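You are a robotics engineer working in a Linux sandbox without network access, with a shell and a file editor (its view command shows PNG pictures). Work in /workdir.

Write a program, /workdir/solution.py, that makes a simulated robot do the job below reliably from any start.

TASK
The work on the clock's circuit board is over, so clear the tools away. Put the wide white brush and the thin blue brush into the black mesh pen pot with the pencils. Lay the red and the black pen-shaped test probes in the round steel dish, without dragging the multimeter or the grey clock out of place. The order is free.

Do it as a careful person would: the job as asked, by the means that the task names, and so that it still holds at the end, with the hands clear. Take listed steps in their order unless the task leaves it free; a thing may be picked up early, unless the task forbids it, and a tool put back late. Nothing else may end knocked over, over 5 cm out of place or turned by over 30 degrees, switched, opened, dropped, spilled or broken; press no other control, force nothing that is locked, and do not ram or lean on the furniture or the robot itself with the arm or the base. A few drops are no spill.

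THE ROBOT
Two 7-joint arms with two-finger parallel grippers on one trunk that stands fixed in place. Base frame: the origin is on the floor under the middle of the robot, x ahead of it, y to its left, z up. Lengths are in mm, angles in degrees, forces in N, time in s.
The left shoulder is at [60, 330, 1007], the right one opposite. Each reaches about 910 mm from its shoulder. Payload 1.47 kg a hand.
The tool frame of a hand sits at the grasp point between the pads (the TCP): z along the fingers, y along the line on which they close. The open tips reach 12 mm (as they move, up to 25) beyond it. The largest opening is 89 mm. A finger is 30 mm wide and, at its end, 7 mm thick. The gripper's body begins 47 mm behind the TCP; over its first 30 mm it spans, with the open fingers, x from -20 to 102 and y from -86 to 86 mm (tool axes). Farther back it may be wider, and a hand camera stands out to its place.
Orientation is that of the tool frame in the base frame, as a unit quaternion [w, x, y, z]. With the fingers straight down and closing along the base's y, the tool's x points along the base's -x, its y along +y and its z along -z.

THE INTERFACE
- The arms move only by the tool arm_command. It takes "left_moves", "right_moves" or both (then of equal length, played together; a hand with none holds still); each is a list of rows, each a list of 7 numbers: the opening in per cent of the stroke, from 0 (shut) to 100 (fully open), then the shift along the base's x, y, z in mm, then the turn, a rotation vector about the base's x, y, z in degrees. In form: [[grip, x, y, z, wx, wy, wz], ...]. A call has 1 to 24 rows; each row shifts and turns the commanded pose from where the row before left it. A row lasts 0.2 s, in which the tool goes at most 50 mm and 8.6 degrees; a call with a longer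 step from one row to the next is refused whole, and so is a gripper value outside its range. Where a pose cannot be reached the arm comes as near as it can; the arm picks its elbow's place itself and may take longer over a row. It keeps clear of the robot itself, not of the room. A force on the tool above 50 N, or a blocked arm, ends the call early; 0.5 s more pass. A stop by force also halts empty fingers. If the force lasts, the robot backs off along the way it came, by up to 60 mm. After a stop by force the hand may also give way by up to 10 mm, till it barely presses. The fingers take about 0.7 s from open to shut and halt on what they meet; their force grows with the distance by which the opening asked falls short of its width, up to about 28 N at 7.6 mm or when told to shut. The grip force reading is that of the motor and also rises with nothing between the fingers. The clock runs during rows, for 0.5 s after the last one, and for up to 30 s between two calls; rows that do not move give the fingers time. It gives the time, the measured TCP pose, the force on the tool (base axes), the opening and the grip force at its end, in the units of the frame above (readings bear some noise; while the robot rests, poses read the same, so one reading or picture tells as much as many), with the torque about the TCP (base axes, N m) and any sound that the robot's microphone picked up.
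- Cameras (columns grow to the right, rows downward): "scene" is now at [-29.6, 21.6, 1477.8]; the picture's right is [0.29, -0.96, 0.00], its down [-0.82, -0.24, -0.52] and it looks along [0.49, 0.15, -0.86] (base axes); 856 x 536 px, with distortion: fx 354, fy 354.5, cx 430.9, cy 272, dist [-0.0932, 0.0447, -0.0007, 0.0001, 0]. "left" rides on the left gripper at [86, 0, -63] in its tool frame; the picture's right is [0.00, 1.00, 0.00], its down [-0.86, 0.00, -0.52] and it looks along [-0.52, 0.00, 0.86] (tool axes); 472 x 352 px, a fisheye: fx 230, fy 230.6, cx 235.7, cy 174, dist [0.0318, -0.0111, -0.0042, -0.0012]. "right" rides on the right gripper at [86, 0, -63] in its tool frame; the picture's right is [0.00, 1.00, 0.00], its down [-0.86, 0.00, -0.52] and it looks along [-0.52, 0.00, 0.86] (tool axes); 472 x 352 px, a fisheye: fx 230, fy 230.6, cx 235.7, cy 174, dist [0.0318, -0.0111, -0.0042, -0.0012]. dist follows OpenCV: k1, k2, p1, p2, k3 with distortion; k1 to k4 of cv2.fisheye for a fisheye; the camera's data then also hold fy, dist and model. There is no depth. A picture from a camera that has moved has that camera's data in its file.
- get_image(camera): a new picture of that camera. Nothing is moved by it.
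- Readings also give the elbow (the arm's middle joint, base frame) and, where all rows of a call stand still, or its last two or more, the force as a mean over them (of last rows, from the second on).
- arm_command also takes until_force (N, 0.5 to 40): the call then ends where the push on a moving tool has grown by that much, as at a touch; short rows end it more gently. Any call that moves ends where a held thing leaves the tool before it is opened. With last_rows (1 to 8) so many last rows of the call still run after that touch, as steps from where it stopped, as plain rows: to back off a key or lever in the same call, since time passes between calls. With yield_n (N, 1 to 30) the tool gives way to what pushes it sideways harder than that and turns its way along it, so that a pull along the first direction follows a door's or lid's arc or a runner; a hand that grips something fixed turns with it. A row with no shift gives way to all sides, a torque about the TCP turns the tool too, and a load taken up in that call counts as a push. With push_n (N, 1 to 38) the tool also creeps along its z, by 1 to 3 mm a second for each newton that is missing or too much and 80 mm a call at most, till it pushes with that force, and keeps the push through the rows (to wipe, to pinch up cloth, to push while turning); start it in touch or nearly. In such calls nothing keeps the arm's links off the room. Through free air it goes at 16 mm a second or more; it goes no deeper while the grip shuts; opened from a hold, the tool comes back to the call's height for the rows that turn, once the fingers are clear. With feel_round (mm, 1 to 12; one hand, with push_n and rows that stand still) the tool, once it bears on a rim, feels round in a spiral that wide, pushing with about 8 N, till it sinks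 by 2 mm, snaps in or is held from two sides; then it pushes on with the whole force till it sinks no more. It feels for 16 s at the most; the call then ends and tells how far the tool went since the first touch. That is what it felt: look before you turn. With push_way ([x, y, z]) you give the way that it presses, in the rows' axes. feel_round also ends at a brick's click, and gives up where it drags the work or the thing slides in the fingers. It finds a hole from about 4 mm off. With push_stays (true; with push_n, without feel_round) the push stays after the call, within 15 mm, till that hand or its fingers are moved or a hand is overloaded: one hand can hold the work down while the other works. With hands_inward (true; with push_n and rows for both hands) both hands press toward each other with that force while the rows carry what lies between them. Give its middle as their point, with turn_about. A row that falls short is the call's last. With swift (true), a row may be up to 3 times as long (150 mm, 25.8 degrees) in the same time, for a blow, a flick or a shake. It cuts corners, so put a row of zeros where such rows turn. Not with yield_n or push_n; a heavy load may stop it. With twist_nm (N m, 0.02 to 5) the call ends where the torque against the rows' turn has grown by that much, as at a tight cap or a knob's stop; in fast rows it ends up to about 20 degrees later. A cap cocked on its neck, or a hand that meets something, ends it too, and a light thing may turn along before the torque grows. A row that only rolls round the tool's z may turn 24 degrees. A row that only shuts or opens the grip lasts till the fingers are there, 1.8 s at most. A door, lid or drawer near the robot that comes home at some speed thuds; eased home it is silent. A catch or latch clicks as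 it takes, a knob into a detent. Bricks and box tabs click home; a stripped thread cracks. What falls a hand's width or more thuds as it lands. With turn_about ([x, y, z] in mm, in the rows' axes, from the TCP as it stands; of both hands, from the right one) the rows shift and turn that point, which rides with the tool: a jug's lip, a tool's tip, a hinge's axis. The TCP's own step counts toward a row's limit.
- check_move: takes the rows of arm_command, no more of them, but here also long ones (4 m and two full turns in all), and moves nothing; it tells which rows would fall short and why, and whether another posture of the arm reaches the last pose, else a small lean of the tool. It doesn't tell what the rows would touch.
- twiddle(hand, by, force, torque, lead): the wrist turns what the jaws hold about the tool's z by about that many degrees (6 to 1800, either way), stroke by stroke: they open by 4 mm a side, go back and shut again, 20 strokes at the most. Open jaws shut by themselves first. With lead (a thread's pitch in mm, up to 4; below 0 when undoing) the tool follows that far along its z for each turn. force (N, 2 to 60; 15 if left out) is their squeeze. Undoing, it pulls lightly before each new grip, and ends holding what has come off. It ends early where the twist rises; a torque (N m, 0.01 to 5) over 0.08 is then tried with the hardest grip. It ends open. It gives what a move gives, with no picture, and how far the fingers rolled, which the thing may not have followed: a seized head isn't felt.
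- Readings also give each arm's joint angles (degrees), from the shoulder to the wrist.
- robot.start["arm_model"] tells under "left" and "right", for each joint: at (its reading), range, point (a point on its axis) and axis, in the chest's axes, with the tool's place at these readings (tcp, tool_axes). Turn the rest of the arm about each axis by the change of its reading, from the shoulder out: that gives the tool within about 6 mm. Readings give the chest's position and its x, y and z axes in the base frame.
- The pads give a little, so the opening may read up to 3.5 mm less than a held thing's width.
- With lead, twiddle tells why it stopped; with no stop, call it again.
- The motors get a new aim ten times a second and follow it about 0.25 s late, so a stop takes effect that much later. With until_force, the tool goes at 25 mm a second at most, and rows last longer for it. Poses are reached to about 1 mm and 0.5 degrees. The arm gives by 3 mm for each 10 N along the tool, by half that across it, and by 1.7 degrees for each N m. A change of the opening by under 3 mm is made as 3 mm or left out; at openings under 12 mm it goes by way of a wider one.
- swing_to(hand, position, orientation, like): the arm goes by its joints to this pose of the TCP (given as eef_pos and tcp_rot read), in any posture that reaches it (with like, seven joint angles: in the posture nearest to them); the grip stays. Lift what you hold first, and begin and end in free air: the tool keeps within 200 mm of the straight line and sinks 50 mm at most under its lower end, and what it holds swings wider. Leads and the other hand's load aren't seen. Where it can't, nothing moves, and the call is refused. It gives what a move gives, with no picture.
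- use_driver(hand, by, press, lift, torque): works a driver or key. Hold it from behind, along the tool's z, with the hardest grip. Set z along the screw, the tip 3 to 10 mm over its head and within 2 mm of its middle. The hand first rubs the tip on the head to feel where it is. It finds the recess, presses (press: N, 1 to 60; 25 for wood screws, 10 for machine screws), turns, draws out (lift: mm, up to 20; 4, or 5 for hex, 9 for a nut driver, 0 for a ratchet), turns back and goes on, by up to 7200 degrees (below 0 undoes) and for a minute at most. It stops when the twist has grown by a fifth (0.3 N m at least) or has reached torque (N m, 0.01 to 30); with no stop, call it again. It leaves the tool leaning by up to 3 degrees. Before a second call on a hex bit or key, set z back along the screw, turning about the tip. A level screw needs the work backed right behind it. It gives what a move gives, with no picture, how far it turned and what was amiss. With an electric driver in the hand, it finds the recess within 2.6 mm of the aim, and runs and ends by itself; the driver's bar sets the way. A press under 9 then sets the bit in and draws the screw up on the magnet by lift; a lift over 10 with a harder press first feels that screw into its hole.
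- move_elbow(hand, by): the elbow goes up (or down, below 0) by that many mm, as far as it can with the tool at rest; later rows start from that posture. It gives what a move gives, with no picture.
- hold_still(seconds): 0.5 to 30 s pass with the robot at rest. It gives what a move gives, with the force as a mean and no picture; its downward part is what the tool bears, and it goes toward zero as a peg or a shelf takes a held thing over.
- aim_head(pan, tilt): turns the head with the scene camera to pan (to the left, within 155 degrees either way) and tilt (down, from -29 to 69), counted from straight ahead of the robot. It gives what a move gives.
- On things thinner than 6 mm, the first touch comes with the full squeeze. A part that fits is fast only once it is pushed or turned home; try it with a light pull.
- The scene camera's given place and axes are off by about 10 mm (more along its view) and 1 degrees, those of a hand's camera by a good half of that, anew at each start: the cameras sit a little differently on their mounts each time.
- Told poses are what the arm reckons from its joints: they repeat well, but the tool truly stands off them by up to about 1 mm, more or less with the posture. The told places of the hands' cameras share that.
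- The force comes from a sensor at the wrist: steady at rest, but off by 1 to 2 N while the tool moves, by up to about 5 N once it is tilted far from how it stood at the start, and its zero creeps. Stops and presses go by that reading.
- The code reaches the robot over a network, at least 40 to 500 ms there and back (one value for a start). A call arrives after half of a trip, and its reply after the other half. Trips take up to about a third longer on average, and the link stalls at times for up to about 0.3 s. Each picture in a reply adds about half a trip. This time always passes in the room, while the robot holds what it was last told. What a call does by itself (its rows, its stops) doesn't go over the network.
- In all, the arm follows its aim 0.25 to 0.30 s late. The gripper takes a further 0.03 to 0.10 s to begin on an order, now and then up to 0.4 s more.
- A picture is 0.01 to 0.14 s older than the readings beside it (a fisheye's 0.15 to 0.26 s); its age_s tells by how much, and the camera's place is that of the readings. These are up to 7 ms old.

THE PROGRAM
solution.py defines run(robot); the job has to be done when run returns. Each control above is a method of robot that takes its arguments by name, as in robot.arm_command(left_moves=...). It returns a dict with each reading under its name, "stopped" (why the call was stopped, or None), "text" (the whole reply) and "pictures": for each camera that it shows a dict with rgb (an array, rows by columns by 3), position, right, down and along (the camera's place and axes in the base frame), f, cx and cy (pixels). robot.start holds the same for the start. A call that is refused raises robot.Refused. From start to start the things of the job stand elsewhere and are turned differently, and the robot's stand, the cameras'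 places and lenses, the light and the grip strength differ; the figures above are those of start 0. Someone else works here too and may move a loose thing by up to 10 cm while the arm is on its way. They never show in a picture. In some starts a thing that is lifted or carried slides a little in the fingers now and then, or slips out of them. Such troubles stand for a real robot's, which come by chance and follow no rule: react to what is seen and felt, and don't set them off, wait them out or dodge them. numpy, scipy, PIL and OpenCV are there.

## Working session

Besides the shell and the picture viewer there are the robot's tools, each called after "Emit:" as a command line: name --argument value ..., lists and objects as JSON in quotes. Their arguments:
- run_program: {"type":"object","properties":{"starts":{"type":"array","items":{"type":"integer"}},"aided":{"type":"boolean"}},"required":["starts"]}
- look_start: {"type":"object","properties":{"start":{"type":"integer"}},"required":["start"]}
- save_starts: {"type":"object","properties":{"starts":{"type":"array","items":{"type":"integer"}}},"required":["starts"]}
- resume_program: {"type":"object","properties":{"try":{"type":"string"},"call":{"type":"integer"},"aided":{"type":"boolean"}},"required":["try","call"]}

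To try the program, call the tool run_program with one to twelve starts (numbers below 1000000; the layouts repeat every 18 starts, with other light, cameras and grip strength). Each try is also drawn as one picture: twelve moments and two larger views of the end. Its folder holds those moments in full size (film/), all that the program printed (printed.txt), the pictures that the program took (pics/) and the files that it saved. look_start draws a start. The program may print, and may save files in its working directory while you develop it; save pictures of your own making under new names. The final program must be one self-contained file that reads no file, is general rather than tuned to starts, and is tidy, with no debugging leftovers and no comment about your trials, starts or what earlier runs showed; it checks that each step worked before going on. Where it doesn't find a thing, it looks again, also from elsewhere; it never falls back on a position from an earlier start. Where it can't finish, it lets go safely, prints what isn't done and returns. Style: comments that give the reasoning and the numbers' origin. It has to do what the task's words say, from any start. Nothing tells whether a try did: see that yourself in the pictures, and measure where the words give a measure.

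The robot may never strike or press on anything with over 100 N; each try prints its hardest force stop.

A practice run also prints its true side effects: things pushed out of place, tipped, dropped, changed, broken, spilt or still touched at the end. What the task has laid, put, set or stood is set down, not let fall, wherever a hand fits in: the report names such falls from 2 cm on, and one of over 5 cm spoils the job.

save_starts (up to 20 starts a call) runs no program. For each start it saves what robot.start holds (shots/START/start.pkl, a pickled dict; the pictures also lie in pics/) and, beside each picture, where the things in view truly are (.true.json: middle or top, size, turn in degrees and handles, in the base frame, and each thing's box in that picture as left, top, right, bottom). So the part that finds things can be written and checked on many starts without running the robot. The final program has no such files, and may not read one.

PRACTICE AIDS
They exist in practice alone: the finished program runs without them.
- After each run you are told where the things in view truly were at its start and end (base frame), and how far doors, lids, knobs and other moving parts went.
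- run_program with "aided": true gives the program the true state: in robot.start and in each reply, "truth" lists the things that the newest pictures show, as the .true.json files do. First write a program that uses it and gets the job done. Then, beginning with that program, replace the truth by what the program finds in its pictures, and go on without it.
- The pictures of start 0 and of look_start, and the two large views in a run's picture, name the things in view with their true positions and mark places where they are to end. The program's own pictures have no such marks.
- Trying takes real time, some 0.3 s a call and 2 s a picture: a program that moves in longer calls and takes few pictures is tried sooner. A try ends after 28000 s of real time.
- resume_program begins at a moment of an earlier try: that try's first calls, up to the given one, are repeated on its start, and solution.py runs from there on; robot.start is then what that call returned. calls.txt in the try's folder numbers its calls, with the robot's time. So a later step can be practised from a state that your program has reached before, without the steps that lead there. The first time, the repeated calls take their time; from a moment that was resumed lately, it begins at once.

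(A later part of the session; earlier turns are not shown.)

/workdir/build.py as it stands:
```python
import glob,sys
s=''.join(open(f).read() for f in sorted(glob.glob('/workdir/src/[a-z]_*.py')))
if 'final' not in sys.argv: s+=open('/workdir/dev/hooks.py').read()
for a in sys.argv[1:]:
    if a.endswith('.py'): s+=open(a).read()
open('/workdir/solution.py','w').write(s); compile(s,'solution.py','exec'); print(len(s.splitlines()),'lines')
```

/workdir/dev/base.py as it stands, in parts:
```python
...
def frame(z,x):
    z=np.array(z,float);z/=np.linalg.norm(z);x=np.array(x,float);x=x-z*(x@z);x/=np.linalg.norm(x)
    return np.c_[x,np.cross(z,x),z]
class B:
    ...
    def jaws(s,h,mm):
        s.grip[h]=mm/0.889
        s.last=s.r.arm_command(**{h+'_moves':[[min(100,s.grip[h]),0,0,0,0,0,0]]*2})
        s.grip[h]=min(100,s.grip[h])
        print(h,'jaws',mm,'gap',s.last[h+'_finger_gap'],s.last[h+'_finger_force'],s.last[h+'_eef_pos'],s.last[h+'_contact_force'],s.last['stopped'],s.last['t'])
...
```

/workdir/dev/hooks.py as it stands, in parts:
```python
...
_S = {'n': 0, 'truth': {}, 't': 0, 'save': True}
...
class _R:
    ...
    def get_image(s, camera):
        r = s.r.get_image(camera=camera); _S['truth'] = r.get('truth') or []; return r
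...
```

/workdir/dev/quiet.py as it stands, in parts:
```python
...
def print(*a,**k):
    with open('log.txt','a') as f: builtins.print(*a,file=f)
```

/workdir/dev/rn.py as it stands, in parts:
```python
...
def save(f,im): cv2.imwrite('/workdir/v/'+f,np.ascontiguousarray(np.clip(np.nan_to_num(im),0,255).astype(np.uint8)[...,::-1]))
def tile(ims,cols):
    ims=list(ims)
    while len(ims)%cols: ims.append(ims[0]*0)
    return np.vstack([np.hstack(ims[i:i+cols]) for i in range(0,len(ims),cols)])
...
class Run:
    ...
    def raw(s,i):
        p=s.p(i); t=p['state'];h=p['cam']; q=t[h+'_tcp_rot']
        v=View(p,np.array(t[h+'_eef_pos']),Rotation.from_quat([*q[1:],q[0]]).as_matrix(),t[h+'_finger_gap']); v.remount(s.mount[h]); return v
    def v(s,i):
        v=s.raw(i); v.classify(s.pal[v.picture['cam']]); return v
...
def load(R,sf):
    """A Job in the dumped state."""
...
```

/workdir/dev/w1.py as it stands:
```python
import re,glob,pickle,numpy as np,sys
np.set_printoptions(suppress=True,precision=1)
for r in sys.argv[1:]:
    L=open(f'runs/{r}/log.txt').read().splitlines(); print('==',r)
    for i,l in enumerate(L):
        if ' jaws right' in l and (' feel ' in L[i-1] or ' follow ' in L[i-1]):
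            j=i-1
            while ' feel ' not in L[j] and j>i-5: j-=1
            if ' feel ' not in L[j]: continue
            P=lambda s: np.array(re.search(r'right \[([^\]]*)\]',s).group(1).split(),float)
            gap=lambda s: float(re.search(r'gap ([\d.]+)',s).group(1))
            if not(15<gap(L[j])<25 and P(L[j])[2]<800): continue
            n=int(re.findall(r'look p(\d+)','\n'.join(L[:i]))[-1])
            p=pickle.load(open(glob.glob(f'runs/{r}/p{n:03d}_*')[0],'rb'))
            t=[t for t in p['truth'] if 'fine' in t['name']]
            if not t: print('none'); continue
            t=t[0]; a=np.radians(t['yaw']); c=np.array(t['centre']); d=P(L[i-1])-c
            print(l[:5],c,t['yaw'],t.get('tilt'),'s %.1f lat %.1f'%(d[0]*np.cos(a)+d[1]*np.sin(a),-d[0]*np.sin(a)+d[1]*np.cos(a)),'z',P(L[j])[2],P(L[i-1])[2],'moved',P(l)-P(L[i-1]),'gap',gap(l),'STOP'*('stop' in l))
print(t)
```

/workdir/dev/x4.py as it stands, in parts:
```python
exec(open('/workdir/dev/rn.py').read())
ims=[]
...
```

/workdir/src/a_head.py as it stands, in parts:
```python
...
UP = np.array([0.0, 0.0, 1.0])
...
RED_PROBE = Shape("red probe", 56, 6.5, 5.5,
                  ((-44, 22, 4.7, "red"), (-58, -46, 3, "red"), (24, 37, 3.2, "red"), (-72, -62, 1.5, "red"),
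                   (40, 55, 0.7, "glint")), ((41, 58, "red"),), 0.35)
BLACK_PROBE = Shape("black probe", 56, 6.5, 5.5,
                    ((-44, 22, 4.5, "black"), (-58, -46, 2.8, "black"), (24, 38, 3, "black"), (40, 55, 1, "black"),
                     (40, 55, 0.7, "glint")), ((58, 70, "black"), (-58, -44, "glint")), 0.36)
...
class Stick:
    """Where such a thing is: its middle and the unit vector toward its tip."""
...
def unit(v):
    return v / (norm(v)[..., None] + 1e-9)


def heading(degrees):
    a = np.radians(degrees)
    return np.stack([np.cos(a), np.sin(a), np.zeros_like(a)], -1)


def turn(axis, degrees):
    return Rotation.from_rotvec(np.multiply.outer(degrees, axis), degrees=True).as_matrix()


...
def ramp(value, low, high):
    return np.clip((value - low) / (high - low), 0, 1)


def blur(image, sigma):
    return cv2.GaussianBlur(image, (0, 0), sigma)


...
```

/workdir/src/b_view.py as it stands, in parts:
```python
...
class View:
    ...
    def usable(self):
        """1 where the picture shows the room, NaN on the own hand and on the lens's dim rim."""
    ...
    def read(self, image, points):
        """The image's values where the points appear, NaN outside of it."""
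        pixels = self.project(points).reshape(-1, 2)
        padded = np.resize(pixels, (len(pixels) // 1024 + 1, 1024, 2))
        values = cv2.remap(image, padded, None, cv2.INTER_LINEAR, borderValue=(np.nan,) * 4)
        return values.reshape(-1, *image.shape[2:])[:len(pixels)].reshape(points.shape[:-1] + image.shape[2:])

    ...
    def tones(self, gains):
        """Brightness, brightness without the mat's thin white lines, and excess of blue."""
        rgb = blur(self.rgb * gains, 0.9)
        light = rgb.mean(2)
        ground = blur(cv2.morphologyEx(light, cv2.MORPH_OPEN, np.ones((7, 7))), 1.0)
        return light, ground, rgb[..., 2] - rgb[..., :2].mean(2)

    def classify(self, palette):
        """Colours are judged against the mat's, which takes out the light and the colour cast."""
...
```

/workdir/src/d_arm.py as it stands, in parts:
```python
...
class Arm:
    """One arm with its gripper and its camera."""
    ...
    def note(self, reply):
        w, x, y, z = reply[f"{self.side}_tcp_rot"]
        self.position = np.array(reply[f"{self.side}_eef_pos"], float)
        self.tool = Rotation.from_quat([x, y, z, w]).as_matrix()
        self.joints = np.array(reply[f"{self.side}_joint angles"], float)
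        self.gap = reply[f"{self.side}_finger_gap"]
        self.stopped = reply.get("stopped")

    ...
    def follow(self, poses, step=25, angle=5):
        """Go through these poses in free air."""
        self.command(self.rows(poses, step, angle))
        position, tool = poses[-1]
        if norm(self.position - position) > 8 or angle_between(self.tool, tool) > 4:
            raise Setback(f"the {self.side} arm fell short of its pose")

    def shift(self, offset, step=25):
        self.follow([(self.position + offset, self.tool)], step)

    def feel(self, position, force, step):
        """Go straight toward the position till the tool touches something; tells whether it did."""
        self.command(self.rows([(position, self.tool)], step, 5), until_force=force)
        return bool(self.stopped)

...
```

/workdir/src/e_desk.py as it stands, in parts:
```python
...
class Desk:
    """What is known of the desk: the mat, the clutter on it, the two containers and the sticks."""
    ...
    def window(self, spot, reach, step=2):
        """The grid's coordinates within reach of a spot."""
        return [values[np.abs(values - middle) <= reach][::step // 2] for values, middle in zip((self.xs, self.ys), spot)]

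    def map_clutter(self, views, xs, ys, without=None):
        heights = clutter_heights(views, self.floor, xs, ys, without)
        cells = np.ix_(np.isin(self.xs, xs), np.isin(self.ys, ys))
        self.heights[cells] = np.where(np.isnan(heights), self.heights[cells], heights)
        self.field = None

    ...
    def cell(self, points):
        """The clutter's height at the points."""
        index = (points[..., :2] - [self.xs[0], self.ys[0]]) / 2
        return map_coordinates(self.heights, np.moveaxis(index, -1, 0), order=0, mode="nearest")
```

```bash
cd /workdir; cat dev/e5.py; cat runs/011_start1/exp.txt | cut -c1-170 | head -50; python dev/w1.py 013_start8 013_start10 013_start11 013_start12 2>&1 | tail -20
```

```text
def run(robot):
    robot = _R(robot)
    arm = Arm(robot, 'right')
    def cmd(rows, **k):
        r = robot.arm_command(right_moves=rows, **k); Arm.note(arm, r); return r
    def truth():
        robot.hold_still(seconds=0.5)
        robot.get_image(camera='right')
        t = [t for t in _S['truth'] if 'fine' in t['name']]
        return t[0] if t else None
    def out(*a):
        with open('exp.txt', 'a') as f: builtins.print(*a, file=f)
    tool = turn(UP, -100.) @ np.diag([-1.0, 1, -1])
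    arm.swing(arm.chain.inverse(np.array([[560, -120, 1000.]]), tool[None])[0][0])
    t = truth()
    G = 19 / .889
    variants = [('p0', 0, 'shut'), ('p1.5', 1.5, 'shut'), ('p3', 3, 'shut'), ('p0 slow', 0, 'slow'), ('p1.5 slow', 1.5, 'slow'), ('p1.5 to3', 1.5, 'to3'), ('push5', 0, 'push')]
    for rep, s in enumerate((54, 54, -10, 46)):
        for name, press, how in variants:
            c = np.array(t['centre']); ax = heading(t['yaw']); sg = 1 if ax @ heading(70.) > 0 else -1
            tool = frame(-UP, sg * ax); p = c + s * ax; p[2] = 790
            arm.grip = G
            arm.follow([(np.r_[p[:2], max(arm.position[2], 810)], tool), (p, tool)])
            arm.feel(p - UP * 20, 2, 2); z0 = arm.position[2]; p0 = arm.position.copy()
            if press: cmd([[G, 0, 0, -press, 0, 0, 0]])
            z1, f1 = arm.position[2], arm.reply['right_contact_force'][2]
            Z = [0, 0, 0, 0, 0, 0]
            if how == 'shut': r = cmd([[0] + Z] * 2)
            elif how == 'to3': r = cmd([[3.5] + Z] * 3)
            elif how == 'push': r = cmd([[G] + Z] * 4 + [[0] + Z] * 3, push_n=5)
            else: r = cmd([[g / .889] + Z for g in (15.5, 12, 8.5, 8.5, 4, 4, 0, 0)])
            z2, f2, g2, st = arm.position[2], arm.reply['right_contact_force'][2], arm.gap, r['stopped']
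            g = 3.5 if how == 'to3' else 0
            cmd([[g, 0, 0, 8, 0, 0, 0]] * 4)
            t2 = truth(); z3 = arm.position[2]; g3 = arm.gap
            cz = t2['centre'][2] if t2 else np.nan
            out(f"{name:10s} s {s} tilt {t['tilt']} touch {z0:.1f} pre {z1-z0:+.1f} F {f1} -> {z2-z0:+.1f} F {f2} gap {g2} {'STOP' if st else ''} | lifted gap {g3} ff {arm.reply['right_finger_force']} depth {z3-cz:.1f} {t2 and t2['tilt']} {t2 and t2['foot_top_z']}")
            arm.grip = g
            if g3 > 4: arm.feel(np.r_[arm.position[:2], z0 - 2], 1.5, 3)
            arm.jaws(19); arm.shift(UP * 35)
            t = truth() or t
p0         s 54 tilt 30 touch 778.3 pre +0.0 F 0.7 -> +0.0 F 0.4 gap 6.1  | lifted gap 6.1 ff 26.4 depth 53.9 92 [750.0, 762.0]
p1.5       s 54 tilt 90 touch 778.1 pre +0.0 F 2.0 -> -0.3 F 3.8 gap 6.1  | lifted gap 6.1 ff 26.3 depth 21.6 91 [781.0, 792.0]
p3         s 54 tilt 90 touch 778.2 pre +0.0 F 4.7 -> -0.4 F 6.2 gap 6.1  | lifted gap 6.1 ff 25.5 depth 22.0 91 [780.0, 791.0]
p0 slow    s 54 tilt 90 touch 778.2 pre +0.0 F 0.6 -> +0.0 F 0.2 gap 6.1  | lifted gap 6.1 ff 25.4 depth 22.0 96 [782.0, 794.0]
p1.5 slow  s 54 tilt 90 touch 778.2 pre +0.0 F 2.4 -> -0.3 F 2.7 gap 6.1  | lifted gap 6.1 ff 20.9 depth 22.0 91 [781.0, 793.0]
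p1.5 to3   s 54 tilt 90 touch 778.1 pre +0.0 F 2.0 -> -0.4 F 2.9 gap 6.1  | lifted gap 6.1 ff 25.5 depth 21.5 90 [781.0, 792.0]
push5      s 54 tilt 90 touch 778.2 pre +0.0 F 0.6 -> -0.5 F 6.8 gap 6.1  | lifted gap 6.1 ff 25.4 depth 21.7 90 [779.0, 790.0]
p0         s 54 tilt 90 touch 778.2 pre +0.0 F 0.5 -> +0.0 F 0.1 gap 6.1  | lifted gap 6.1 ff 25.6 depth 22.8 91 [782.0, 794.0]
p1.5       s 54 tilt 90 touch 778.2 pre +0.0 F 2.3 -> -0.5 F 2.6 gap 6.1  | lifted gap 6.1 ff 25.7 depth 21.3 90 [781.0, 793.0]
p3         s 54 tilt 90 touch 778.0 pre +0.0 F 4.7 -> -0.2 F 3.3 gap 6.1  | lifted gap 6.1 ff 26.1 depth 21.8 90 [780.0, 791.0]
p0 slow    s 54 tilt 90 touch 778.1 pre +0.0 F 0.7 -> -0.1 F -0.1 gap 6.1  | lifted gap 6.1 ff 26.0 depth 21.8 90 [782.0, 794.0]
p1.5 slow  s 54 tilt 90 touch 778.1 pre +0.0 F 2.2 -> -0.3 F 2.6 gap 6.1  | lifted gap 6.1 ff 22.6 depth 22.2 90 [781.0, 793.0]
p1.5 to3   s 54 tilt 90 touch 778.2 pre +0.0 F 2.0 -> -0.4 F 2.3 gap 6.1  | lifted gap 6.1 ff 25.8 depth 21.2 93 [781.0, 793.0]
push5      s 54 tilt 90 touch 778.3 pre +0.0 F 0.4 -> -0.5 F 4.6 gap 6.1  | lifted gap 6.1 ff 25.7 depth 21.6 89 [778.0, 790.0]
p0         s -10 tilt 90 touch 778.0 pre +0.0 F 0.3 -> +0.1 F 0.0 gap 6.1  | lifted gap 6.1 ff 26.2 depth 22.1 90 [782.0, 794.0]
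p1.5       s -10 tilt 90 touch 778.1 pre +0.0 F 2.2 -> -0.2 F 2.3 gap 6.1  | lifted gap 6.1 ff 25.9 depth 21.7 90 [781.0, 793.0]
p3         s -10 tilt 90 touch 778.1 pre +0.0 F 5.2 -> -0.3 F 3.7 gap 6.1  | lifted gap 6.1 ff 26.2 depth 21.9 91 [779.0, 791.0]
p0 slow    s -10 tilt 90 touch 778.1 pre +0.0 F 0.3 -> -0.1 F -0.2 gap 6.1  | lifted gap 6.1 ff 26.2 depth 22.6 90 [782.0, 794.0]
p1.5 slow  s -10 tilt 90 touch 778.2 pre -0.1 F 2.1 -> -0.4 F 2.8 gap 6.1  | lifted gap 6.1 ff 20.8 depth 21.2 90 [781.0, 793.0]
p1.5 to3   s -10 tilt 90 touch 778.2 pre +0.0 F 2.3 -> -0.3 F 2.5 gap 6.1  | lifted gap 6.1 ff 25.5 depth 21.9 90 [781.0, 793.0]
push5      s -10 tilt 90 touch 778.1 pre +0.0 F 0.2 -> -0.3 F 4.7 gap 6.1  | lifted gap 6.1 ff 25.9 depth 21.5 91 [780.0, 792.0]
p0         s 46 tilt 90 touch 778.4 pre +0.0 F 0.4 -> -0.2 F -0.1 gap 6.1  | lifted gap 6.1 ff 25.8 depth 22.4 90 [782.0, 794.0]
p1.5       s 46 tilt 90 touch 778.0 pre +0.0 F 2.1 -> +0.0 F 3.1 gap 6.1  | lifted gap 6.1 ff 26.2 depth 21.3 89 [781.0, 792.0]
p3         s 46 tilt 90 touch 778.1 pre +0.0 F 4.5 -> -0.3 F 4.6 gap 6.1  | lifted gap 6.1 ff 25.7 depth 22.0 90 [780.0, 791.0]
p0 slow    s 46 tilt 90 touch 778.2 pre +0.0 F 0.2 -> +0.1 F -0.2 gap 6.1  | lifted gap 6.1 ff 25.4 depth 22.7 91 [782.0, 794.0]
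p1.5 slow  s 46 tilt 90 touch 778.3 pre +0.0 F 2.2 -> -0.5 F 2.7 gap 6.1  | lifted gap 6.1 ff 26.0 depth 21.8 90 [781.0, 792.0]
p1.5 to3   s 46 tilt 90 touch 778.2 pre +0.0 F 2.1 -> -0.2 F 2.6 gap 6.1  | lifted gap 6.1 ff 25.7 depth 22.3 90 [781.0, 792.0]
push5      s 46 tilt 90 touch 778.4 pre +0.0 F 0.3 -> -0.7 F 3.3 gap 6.1  | lifted gap 6.1 ff 26.2 depth 21.6 88 [779.0, 790.0]
== 013_start8
  341 [ 467. -143.  756.] 89.0 30 s 49.4 lat -3.3 z 778.7 778.7 moved [-1.1  0.4 -0.6] gap 5.2 
== 013_start10
  378 [511. -44. 756.] -105.0 30 s -49.4 lat 1.6 z 778.3 778.3 moved [1.  0.9 2.6] gap 0.0 
  523 [509. -44. 756.] -106.0 150 s -42.0 lat 0.9 z 779.9 779.9 moved [ 1.   0.1 -0.6] gap 4.3 
  587 [ 601. -206.  756.] -180.0 150 s 53.6 lat 1.4 z 778.2 778.2 moved [ 0.7  0.3 -0.3] gap 6.1 
== 013_start11
  411 [ 559. -131.  756.] -20.0 30 s 49.7 lat 0.4 z 778.2 778.2 moved [ 0.8  0.2 -0.3] gap 6.0 
  504 [ 532. -120.  756.] -19.0 30 s 54.9 lat 0.5 z 778.5 778.5 moved [ 0.8  0.6 -0.6] gap 6.0 
  596 [ 504. -110.  756.] -22.0 30 s 52.9 lat -0.2 z 778.3 778.3 moved [ 0.8 -1.  -0.4] gap 6.0 
== 013_start12
  434 [ 574. -112.  756.] 180.0 30 s -29.9 lat -1.3 z 779.1 779.1 moved [-0.3  1.  -0.9] gap 5.6 
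  497 [559. -73. 756.] 180.0 30 s 53.9 lat -2.1 z 778.4 778.4 moved [ 1.5  0.3 -0.5] gap 6.0 
{'name': 'fine brush', 'centre': [559.0, -73.0, 756.0], 'size': [168.0, 9.0, 6.0], 'yaw': 180.0, 'tilt': 30, 'foot_top_z': [751.0, 761.0]}
```

```bash
cd /workdir; awk '$2>538 && $2<549' runs/013_start10/calls.txt; cat > dev/e8.py <<'EOF'

def run(robot):
    robot = _R(robot)
    if 'arm_model' not in robot.start:
        builtins.print('no model'); 
    class A(Arm):
        def __init__(s):
            s.robot, s.side, s.grip, s.held = robot, 'right', 21.0, None
            s.note(robot.hold_still(seconds=0.5))
    arm = A()
    def cmd(rows, **k):
        r = robot.arm_command(right_moves=rows, **k); Arm.note(arm, r); return r
    def truth():
        robot.get_image(camera='right')
        t = [t for t in _S['truth'] if 'fine' in t['name']]
        return t[0] if t else None
    def out(*a):
        with open('exp.txt', 'a') as f: builtins.print(*a, file=f)
    t = truth()
    G = 19 / .889
    V = [(s, roll, pitch, press) for s, roll, pitch in ((-49, 0, 0), (-35, 0, 0), (-20, 0, 0), (54, 0, 0), (54, 4, 0), (54, 8, 0), (54, -8, 0), (54, 0, 14), (66, 0, 0), (-49, 0, 14)) for press in (3, 7)]
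    for rep in range(2):
        for s, roll, pitch, press in V:
            c = np.array(t['centre']); ax = heading(t['yaw']); sg = 1 if ax @ heading(0.) > 0 else -1
            across = np.cross(UP, ax)
            down = turn(ax, float(roll)) @ turn(across, float(pitch)) @ -UP
            tool = frame(down, sg * ax); p = c + s * ax + across * (1.5 if rep else -1.5) - 22 * down + UP * 14
            arm.grip = G
            arm.follow([(np.r_[p[:2], max(arm.position[2], 810)], tool), (p, tool)])
            arm.feel(p - UP * 22, 2, 2); z0 = arm.position[2]
            cmd([[G, 0, 0, -press, 0, 0, 0]])
            f1 = arm.reply['right_contact_force'][2]
            r = cmd([[0] * 7] * 2)
            z2, f2, g2, st = arm.position[2], arm.reply['right_contact_force'][2], arm.gap, r['stopped']
            cmd([[0, 0, 0, 8, 0, 0, 0]] * 3)
            g3 = arm.gap
            out(f"s {s} roll {roll} pitch {pitch} press {press} tilt {t['tilt']} touch {z0:.1f} F {f1} -> {z2-z0:+.1f} F {f2} gap {g2} {'STOP' if st else ''} | lifted gap {g3}")
            arm.grip = 0
            if g3 > 3: arm.feel(np.r_[arm.position[:2], z0 - 2], 1.5, 3)
            arm.jaws(19); arm.shift(UP * 35)
            t = truth() or t
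EOF
python build.py dev/e8.py
```

```text
249 538.2 s arm_command
250 539.8 s arm_command
251 541.7 s arm_command
252 544.1 s swing_to
253 546.0 s arm_command
254 547.4 s hold_still
255 547.8 s get_image
1665 lines
```

Emit:
resume_program --try "013_start10" --call 251 --aided true

```text
start 10: the program ran to its end; ended at 1116 s after 357 calls; force stops 2, the hardest at 72 N; side effects: pen pot was pushed out of place; picture: runs/015_start10/film.png
truly, at the start (base frame, mm): flat brush middle [629.0, 156.0, 774.0], turned 171.0 degrees; pen pot middle [582.0, -79.0, 802.0], turned -132.0 degrees; fine brush middle [490.0, -42.0, 756.0], turned -91.0 degrees; test probe middle [607.0, 321.0, 759.0], turned -88.0 degrees; steel parts dish middle [580.0, 510.0, 774.0], turned -90.0 degrees; test probe middle [730.0, 588.0, 759.0], turned 103.0 degrees; multimeter middle [513.0, 358.0, 769.0], turned 89.0 degrees; alarm clock middle [655.0, 246.0, 772.0], turned -95.0 degrees; short pencil middle [577.0, -91.0, 823.0], turned -132.0 degrees; short pencil middle [587.0, -67.0, 823.0], turned -132.0 degrees; range dial middle [517.0, 359.0, 786.0], turned to 135.0 degrees (shut 0.0, open 270.0); computer mouse middle [597.0, 61.0, 773.0], turned -91.0 degrees; test lead plug middle [551.0, 367.0, 791.0], turned 89.0 degrees; test lead plug middle [565.0, 367.0, 791.0], turned 89.0 degrees; menu mouse button middle [635.0, 44.0, 775.0], slid to -0.0 (shut 0.0, open 1.0); main mouse button middle [636.0, 76.0, 775.0], slid to -0.0 (shut 0.0, open 1.0)
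truly, at the end (base frame, mm): flat brush middle [629.0, 156.0, 774.0], turned 171.0 degrees; pen pot middle [633.0, -78.0, 802.0], turned -105.0 degrees; fine brush middle [560.0, -178.0, 756.0], turned 160.0 degrees; test probe middle [577.0, 523.0, 773.0], turned 24.0 degrees; steel parts dish middle [578.0, 509.0, 774.0], turned -90.0 degrees; test probe middle [590.0, 500.0, 773.0], turned 24.0 degrees; multimeter middle [516.0, 361.0, 769.0], turned 89.0 degrees; alarm clock middle [655.0, 246.0, 772.0], turned -95.0 degrees; short pencil middle [626.0, -86.0, 822.0], turned -107.0 degrees; short pencil middle [628.0, -64.0, 823.0], turned -120.0 degrees; plastic jug middle [684.0, -363.0, 818.0], turned -10.0 degrees; menu mouse button middle [635.0, 44.0, 775.0], slid to -0.0 (shut 0.0, open 1.0); scroll wheel middle [631.0, 60.0, 777.0], turned to -0.0 degrees (shut 0.0, open 360.0); computer mouse middle [597.0, 61.0, 773.0], turned -91.0 degrees; keypad enter key middle [718.0, 37.0, 782.0], slid to -0.0 (shut 0.0, open 4.0); keypad period key middle [709.0, 56.0, 782.0], slid to -0.0 (shut 0.0, open 4.0)
truly, parts that move: range dial turns from 0 (shut) to 270 (open) degrees: 135 at the start, 135 to 135 on the way, 135 at the end; menu mouse button slides from 0 (shut) to 1 (open) mm: -0 at the start, -0 to -0 on the way, -0 at the end; main mouse button slides from 0 (shut) to 1 (open) mm: -0 at the start, -0 to -0 on the way, -0 at the end; keypad enter key slides from 0 (shut) to 4 (open) mm: -0 at the start, -0 to -0 on the way, -0 at the end; keypad period key slides from 0 (shut) to 4 (open) mm: -0 at the start, -0 to -0 on the way, -0 at the end; keypad three key slides from 0 (shut) to 4 (open) mm: -0 at the start, -0 to -0 on the way, -0 at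 the end; keypad plus key slides from 0 (shut) to 4 (open) mm: -0 at the start, -0 to -0 on the way, -0 at the end; keypad minus key slides from 0 (shut) to 4 (open) mm: -0 at the start, -0 to -0 on the way, -0 at the end
```

```bash
cd /workdir; cat runs/015_start10/exp.txt
```

```text
s -49 roll 0 pitch 0 press 3 tilt 150 touch 778.0 F 4.3 -> -0.3 F 4.2 gap 5.2  | lifted gap 5.2
s -49 roll 0 pitch 0 press 7 tilt 150 touch 778.1 F 10.5 -> -0.6 F 9.0 gap 5.2  | lifted gap 5.2
s -35 roll 0 pitch 0 press 3 tilt 150 touch 778.1 F 4.5 -> -0.5 F 3.7 gap 5.5  | lifted gap 5.5
s -35 roll 0 pitch 0 press 7 tilt 150 touch 778.1 F 10.7 -> -0.5 F 8.9 gap 5.5  | lifted gap 5.5
s -20 roll 0 pitch 0 press 3 tilt 150 touch 778.2 F 4.8 -> -0.8 F 4.3 gap 6.1  | lifted gap 6.1
s -20 roll 0 pitch 0 press 7 tilt 150 touch 778.2 F 11.3 -> -0.7 F 9.6 gap 6.1  | lifted gap 6.1
s 54 roll 0 pitch 0 press 3 tilt 150 touch 778.2 F 5.5 -> -0.4 F 4.4 gap 6.1  | lifted gap 6.1
s 54 roll 0 pitch 0 press 7 tilt 150 touch 778.0 F 12.8 -> -0.3 F 11.3 gap 6.1  | lifted gap 6.1
s 54 roll 4 pitch 0 press 3 tilt 150 touch 778.9 F 4.6 -> -1.0 F 3.9 gap 6.1  | lifted gap 6.1
s 54 roll 4 pitch 0 press 7 tilt 150 touch 778.9 F 9.1 -> -1.1 F 9.9 gap 6.1  | lifted gap 6.1
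s 54 roll 8 pitch 0 press 3 tilt 150 touch 779.8 F 4.4 -> -0.9 F 3.3 gap 5.2  | lifted gap 5.2
s 54 roll 8 pitch 0 press 7 tilt 150 touch 779.8 F 7.6 -> -1.4 F 6.8 gap 5.2  | lifted gap 5.2
s 54 roll -8 pitch 0 press 3 tilt 150 touch 779.7 F 4.1 -> +2.0 F 7.5 gap 0.0  | lifted gap 0.0
s 54 roll -8 pitch 0 press 7 tilt 150 touch 779.7 F 11.1 -> +2.1 F -2.2 gap 0.0 STOP | lifted gap 0.0
s 54 roll 0 pitch 14 press 3 tilt 150 touch 781.0 F 5.7 -> -0.4 F 5.2 gap 6.1  | lifted gap 6.1
s 54 roll 0 pitch 14 press 7 tilt 150 touch 781.0 F 12.6 -> -0.4 F 11.7 gap 6.1  | lifted gap 6.1
s 66 roll 0 pitch 0 press 3 tilt 150 touch 778.0 F 5.3 -> +0.0 F 4.4 gap 5.2  | lifted gap 5.2
s 66 roll 0 pitch 0 press 7 tilt 90 touch 778.2 F 13.0 -> -0.5 F 11.5 gap 6.1  | lifted gap 6.1
s -49 roll 0 pitch 14 press 3 tilt 90 touch 780.9 F 5.1 -> -0.4 F 5.1 gap 5.2  | lifted gap 5.2
s -49 roll 0 pitch 14 press 7 tilt 90 touch 781.0 F 11.0 -> -0.5 F 10.0 gap 5.2  | lifted gap 5.2
s -49 roll 0 pitch 0 press 3 tilt 90 touch 778.0 F 4.8 -> -0.3 F 4.1 gap 5.2  | lifted gap 5.2
s -49 roll 0 pitch 0 press 7 tilt 90 touch 778.3 F 10.6 -> -0.5 F 9.3 gap 5.2  | lifted gap 4.3
s -35 roll 0 pitch 0 press 3 tilt 30 touch 778.1 F 4.7 -> -0.4 F 4.4 gap 5.5  | lifted gap 5.5
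s -35 roll 0 pitch 0 press 7 tilt 30 touch 777.9 F 11.0 -> -0.3 F 9.5 gap 5.5  | lifted gap 5.5
s -20 roll 0 pitch 0 press 3 tilt 30 touch 778.1 F 4.5 -> -0.4 F 4.0 gap 6.1  | lifted gap 6.1
s -20 roll 0 pitch 0 press 7 tilt 30 touch 778.1 F 11.8 -> -0.2 F 10.9 gap 6.1  | lifted gap 6.1
s 54 roll 0 pitch 0 press 3 tilt 30 touch 778.1 F 4.6 -> -0.4 F 4.8 gap 6.1  | lifted gap 6.1
s 54 roll 0 pitch 0 press 7 tilt 30 touch 778.3 F 12.9 -> -0.7 F 9.9 gap 6.1  | lifted gap 6.1
s 54 roll 4 pitch 0 press 3 tilt 30 touch 779.0 F 4.9 -> -0.2 F -0.9 gap 6.1 STOP | lifted gap 0.0
s 54 roll 4 pitch 0 press 7 tilt 30 touch 778.7 F 8.7 -> -0.7 F 7.8 gap 5.2  | lifted gap 5.2
s 54 roll 8 pitch 0 press 3 tilt 30 touch 780.0 F 4.0 -> -1.2 F 3.3 gap 5.2  | lifted gap 5.2
s 54 roll 8 pitch 0 press 7 tilt 30 touch 779.8 F 6.7 -> -1.6 F 9.7 gap 5.2  | lifted gap 5.2
s 54 roll -8 pitch 0 press 3 tilt 30 touch 779.9 F 5.1 -> +2.6 F 0.9 gap 0.0 STOP | lifted gap 0.0
s 54 roll -8 pitch 0 press 7 tilt 30 touch 779.9 F 12.7 -> -1.0 F 11.5 gap 4.9  | lifted gap 0.0
s 54 roll 0 pitch 14 press 3 tilt 30 touch 780.9 F 5.9 -> -0.4 F 5.6 gap 6.1  | lifted gap 6.1
s 54 roll 0 pitch 14 press 7 tilt 30 touch 781.1 F 13.3 -> -0.4 F 12.0 gap 6.1  | lifted gap 6.1
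s 66 roll 0 pitch 0 press 3 tilt 30 touch 778.1 F 5.6 -> -0.4 F 5.2 gap 5.5  | lifted gap 5.2
s 66 roll 0 pitch 0 press 7 tilt 30 touch 778.2 F 13.4 -> -0.6 F 12.1 gap 5.5  | lifted gap 5.5
s -49 roll 0 pitch 14 press 3 tilt 30 touch 781.0 F 4.3 -> -0.3 F 4.9 gap 5.2  | lifted gap 5.2
s -49 roll 0 pitch 14 press 7 tilt 30 touch 780.9 F 11.2 -> -0.4 F 9.6 gap 5.2  | lifted gap 5.2
```

```bash
cd /workdir
cat > dev/x5.py <<'EOF'
exec(open('/workdir/dev/rn.py').read())
import sys
C=pickle.load(open('/tmp/probe_cases.pkl','rb'))
want=sys.argv[1]
seen=set(); out=[]
for name,col,pic,c,a,t in C:
    if col!=want or c[2]>765 or (name,col) in seen or name=='010_start10': continue
    seen.add((name,col))
    R=Run(name)
    # the last three left pictures before the hover picture
    idx=[i for i in range(pic-1,-1,-1) if 'left' in R.files[i]][:3]
    out.append((name,col,c,a,R.floor,R.pal['left'],[R.raw(i) for i in idx],R.raw(pic)))
pickle.dump(out,open(f'/tmp/lead_{want}.pkl','wb'))
EOF
python dev/x5.py red; python dev/x5.py black
cat > dev/x6.py <<'EOF'
exec(open('/workdir/dev/rn.py').read())
import sys
D=pickle.load(open(f'/tmp/lead_{sys.argv[1]}.pkl','rb'))
def leadmap(v,pal):
    v.classify(pal)
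    light,ground,blue=v.tones(pal.gains)
    m=np.nan_to_num(v.maps['black'])
    fine=blur(v.rgb.mean(2),0.6)
    # not on white lines, not on the halo of red things
    red=np.nan_to_num(v.maps['red'])
    m=m*ramp(light/(ground+1),1.35,1.1)*(1-cv2.dilate(red,np.ones((5,5))))
    m=np.clip(cv2.morphologyEx(np.clip(m,0,1).astype(np.float32),cv2.MORPH_TOPHAT,np.ones((9,9))),0,1)
    return m*v.usable()
ims=[]
for name,col,c,a,floor,pal,V,H in D:
    ac=unit(np.cross(UP,a))
    pl=c+np.arange(-40,40,.5)[:,None,None]*ac+np.arange(-100,80,.5)[None,:,None]*a
    im=255*(np.nan_to_num(H.read(H.rgb,pl))/255)**0.55
    M=[leadmap(v,pal) for v in V]
    best=0
    for h in (2,5,8,12):
        p=pl.copy(); p[...,2]=floor+h
        S=np.array([v.read(m,p) for v,m in zip(V,M)])
        best=np.maximum(best,np.sort(np.nan_to_num(S),0)[-2])
    hv=H.read(leadmap(H,pal),pl)
    im=np.ascontiguousarray(np.vstack([im,g3(best,255,0),g3(hv,255,0)])); cv2.putText(im,f'{name}',(4,20),0,.6,(255,255,0),2); ims.append(im)
save('a.png',tile(ims,5))
EOF
python dev/x6.py red
```

```text
(no output)
```

View /workdir/v/a.png

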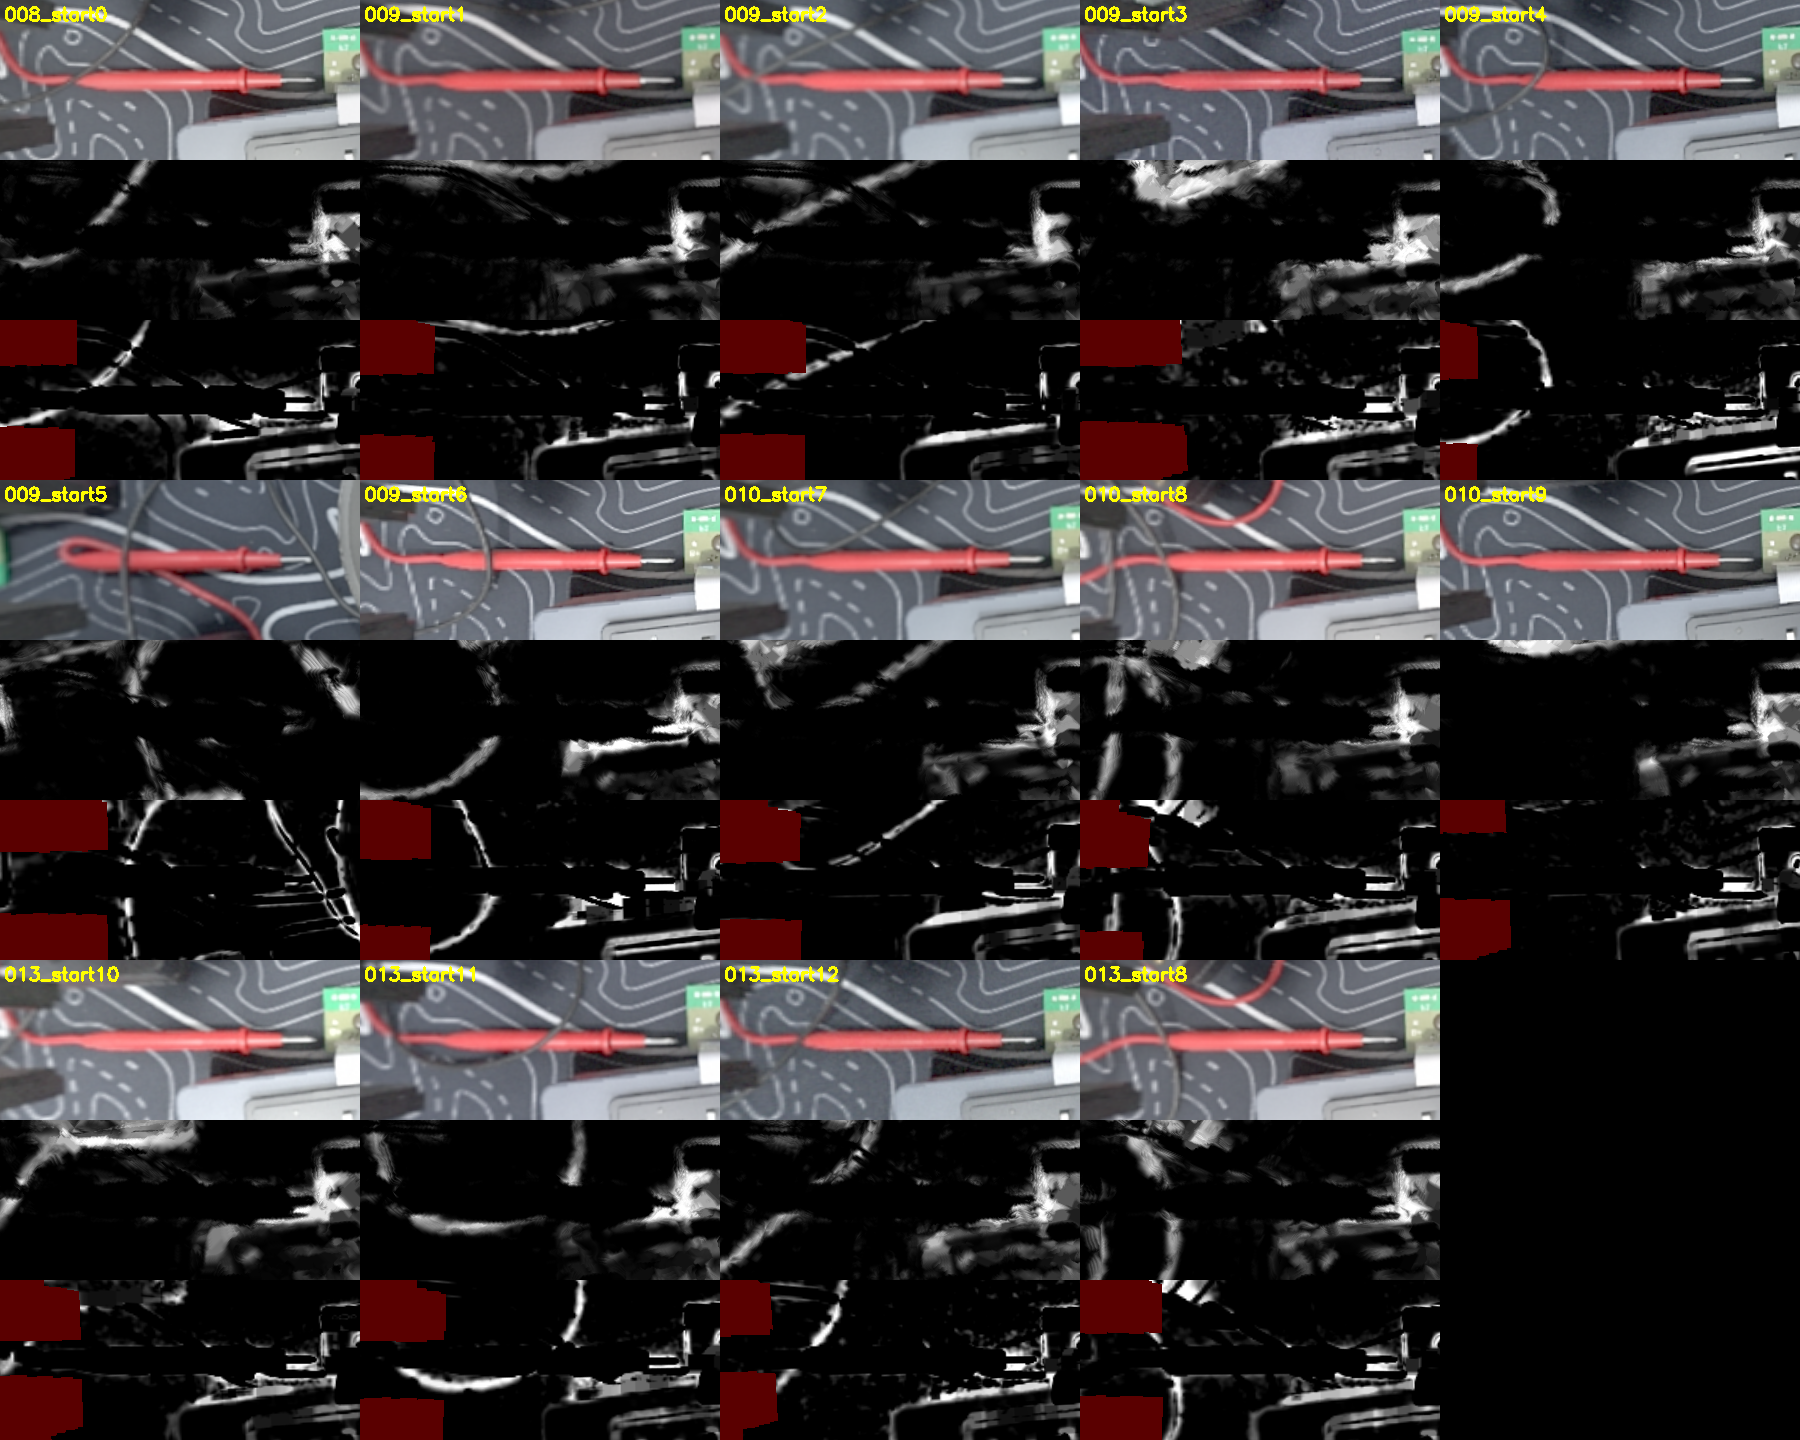

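```bash
cd /workdir; cat > dev/x7.py <<'EOF'
exec(open('/workdir/dev/rn.py').read())
import sys
ims=[]
for want in ('red','black'):
  D=pickle.load(open(f'/tmp/lead_{want}.pkl','rb'))
  for name,col,c,a,floor,pal,V,H in D:
    if want=='black' and not any(k in name for k in ('start3','start4','start6','start11','start8')): continue
    for v in V: v.classify(pal)
    shape=RED_PROBE if want=='red' else BLACK_PROBE
    s=Stick(shape,c,a); d=Desk(floor); d.map_clutter(V,*d.window(c,170),without=s)
    ac=unit(np.cross(UP,a))
    pl=c+np.arange(-40,40,.5)[:,None,None]*ac+np.arange(-100,80,.5)[None,:,None]*a
    im=255*(np.nan_to_num(H.read(H.rgb,pl))/255)**0.55
    h=d.cell(pl)
    im=np.ascontiguousarray(np.vstack([im,g3(np.where(h>0,80+4*h,0),1,0)])); cv2.putText(im,f'{name}',(4,20),0,.6,(255,255,0),2); ims.append(im)
save('a.png',tile(ims,5))
EOF
python dev/x7.py
```

```text
(no output)
```

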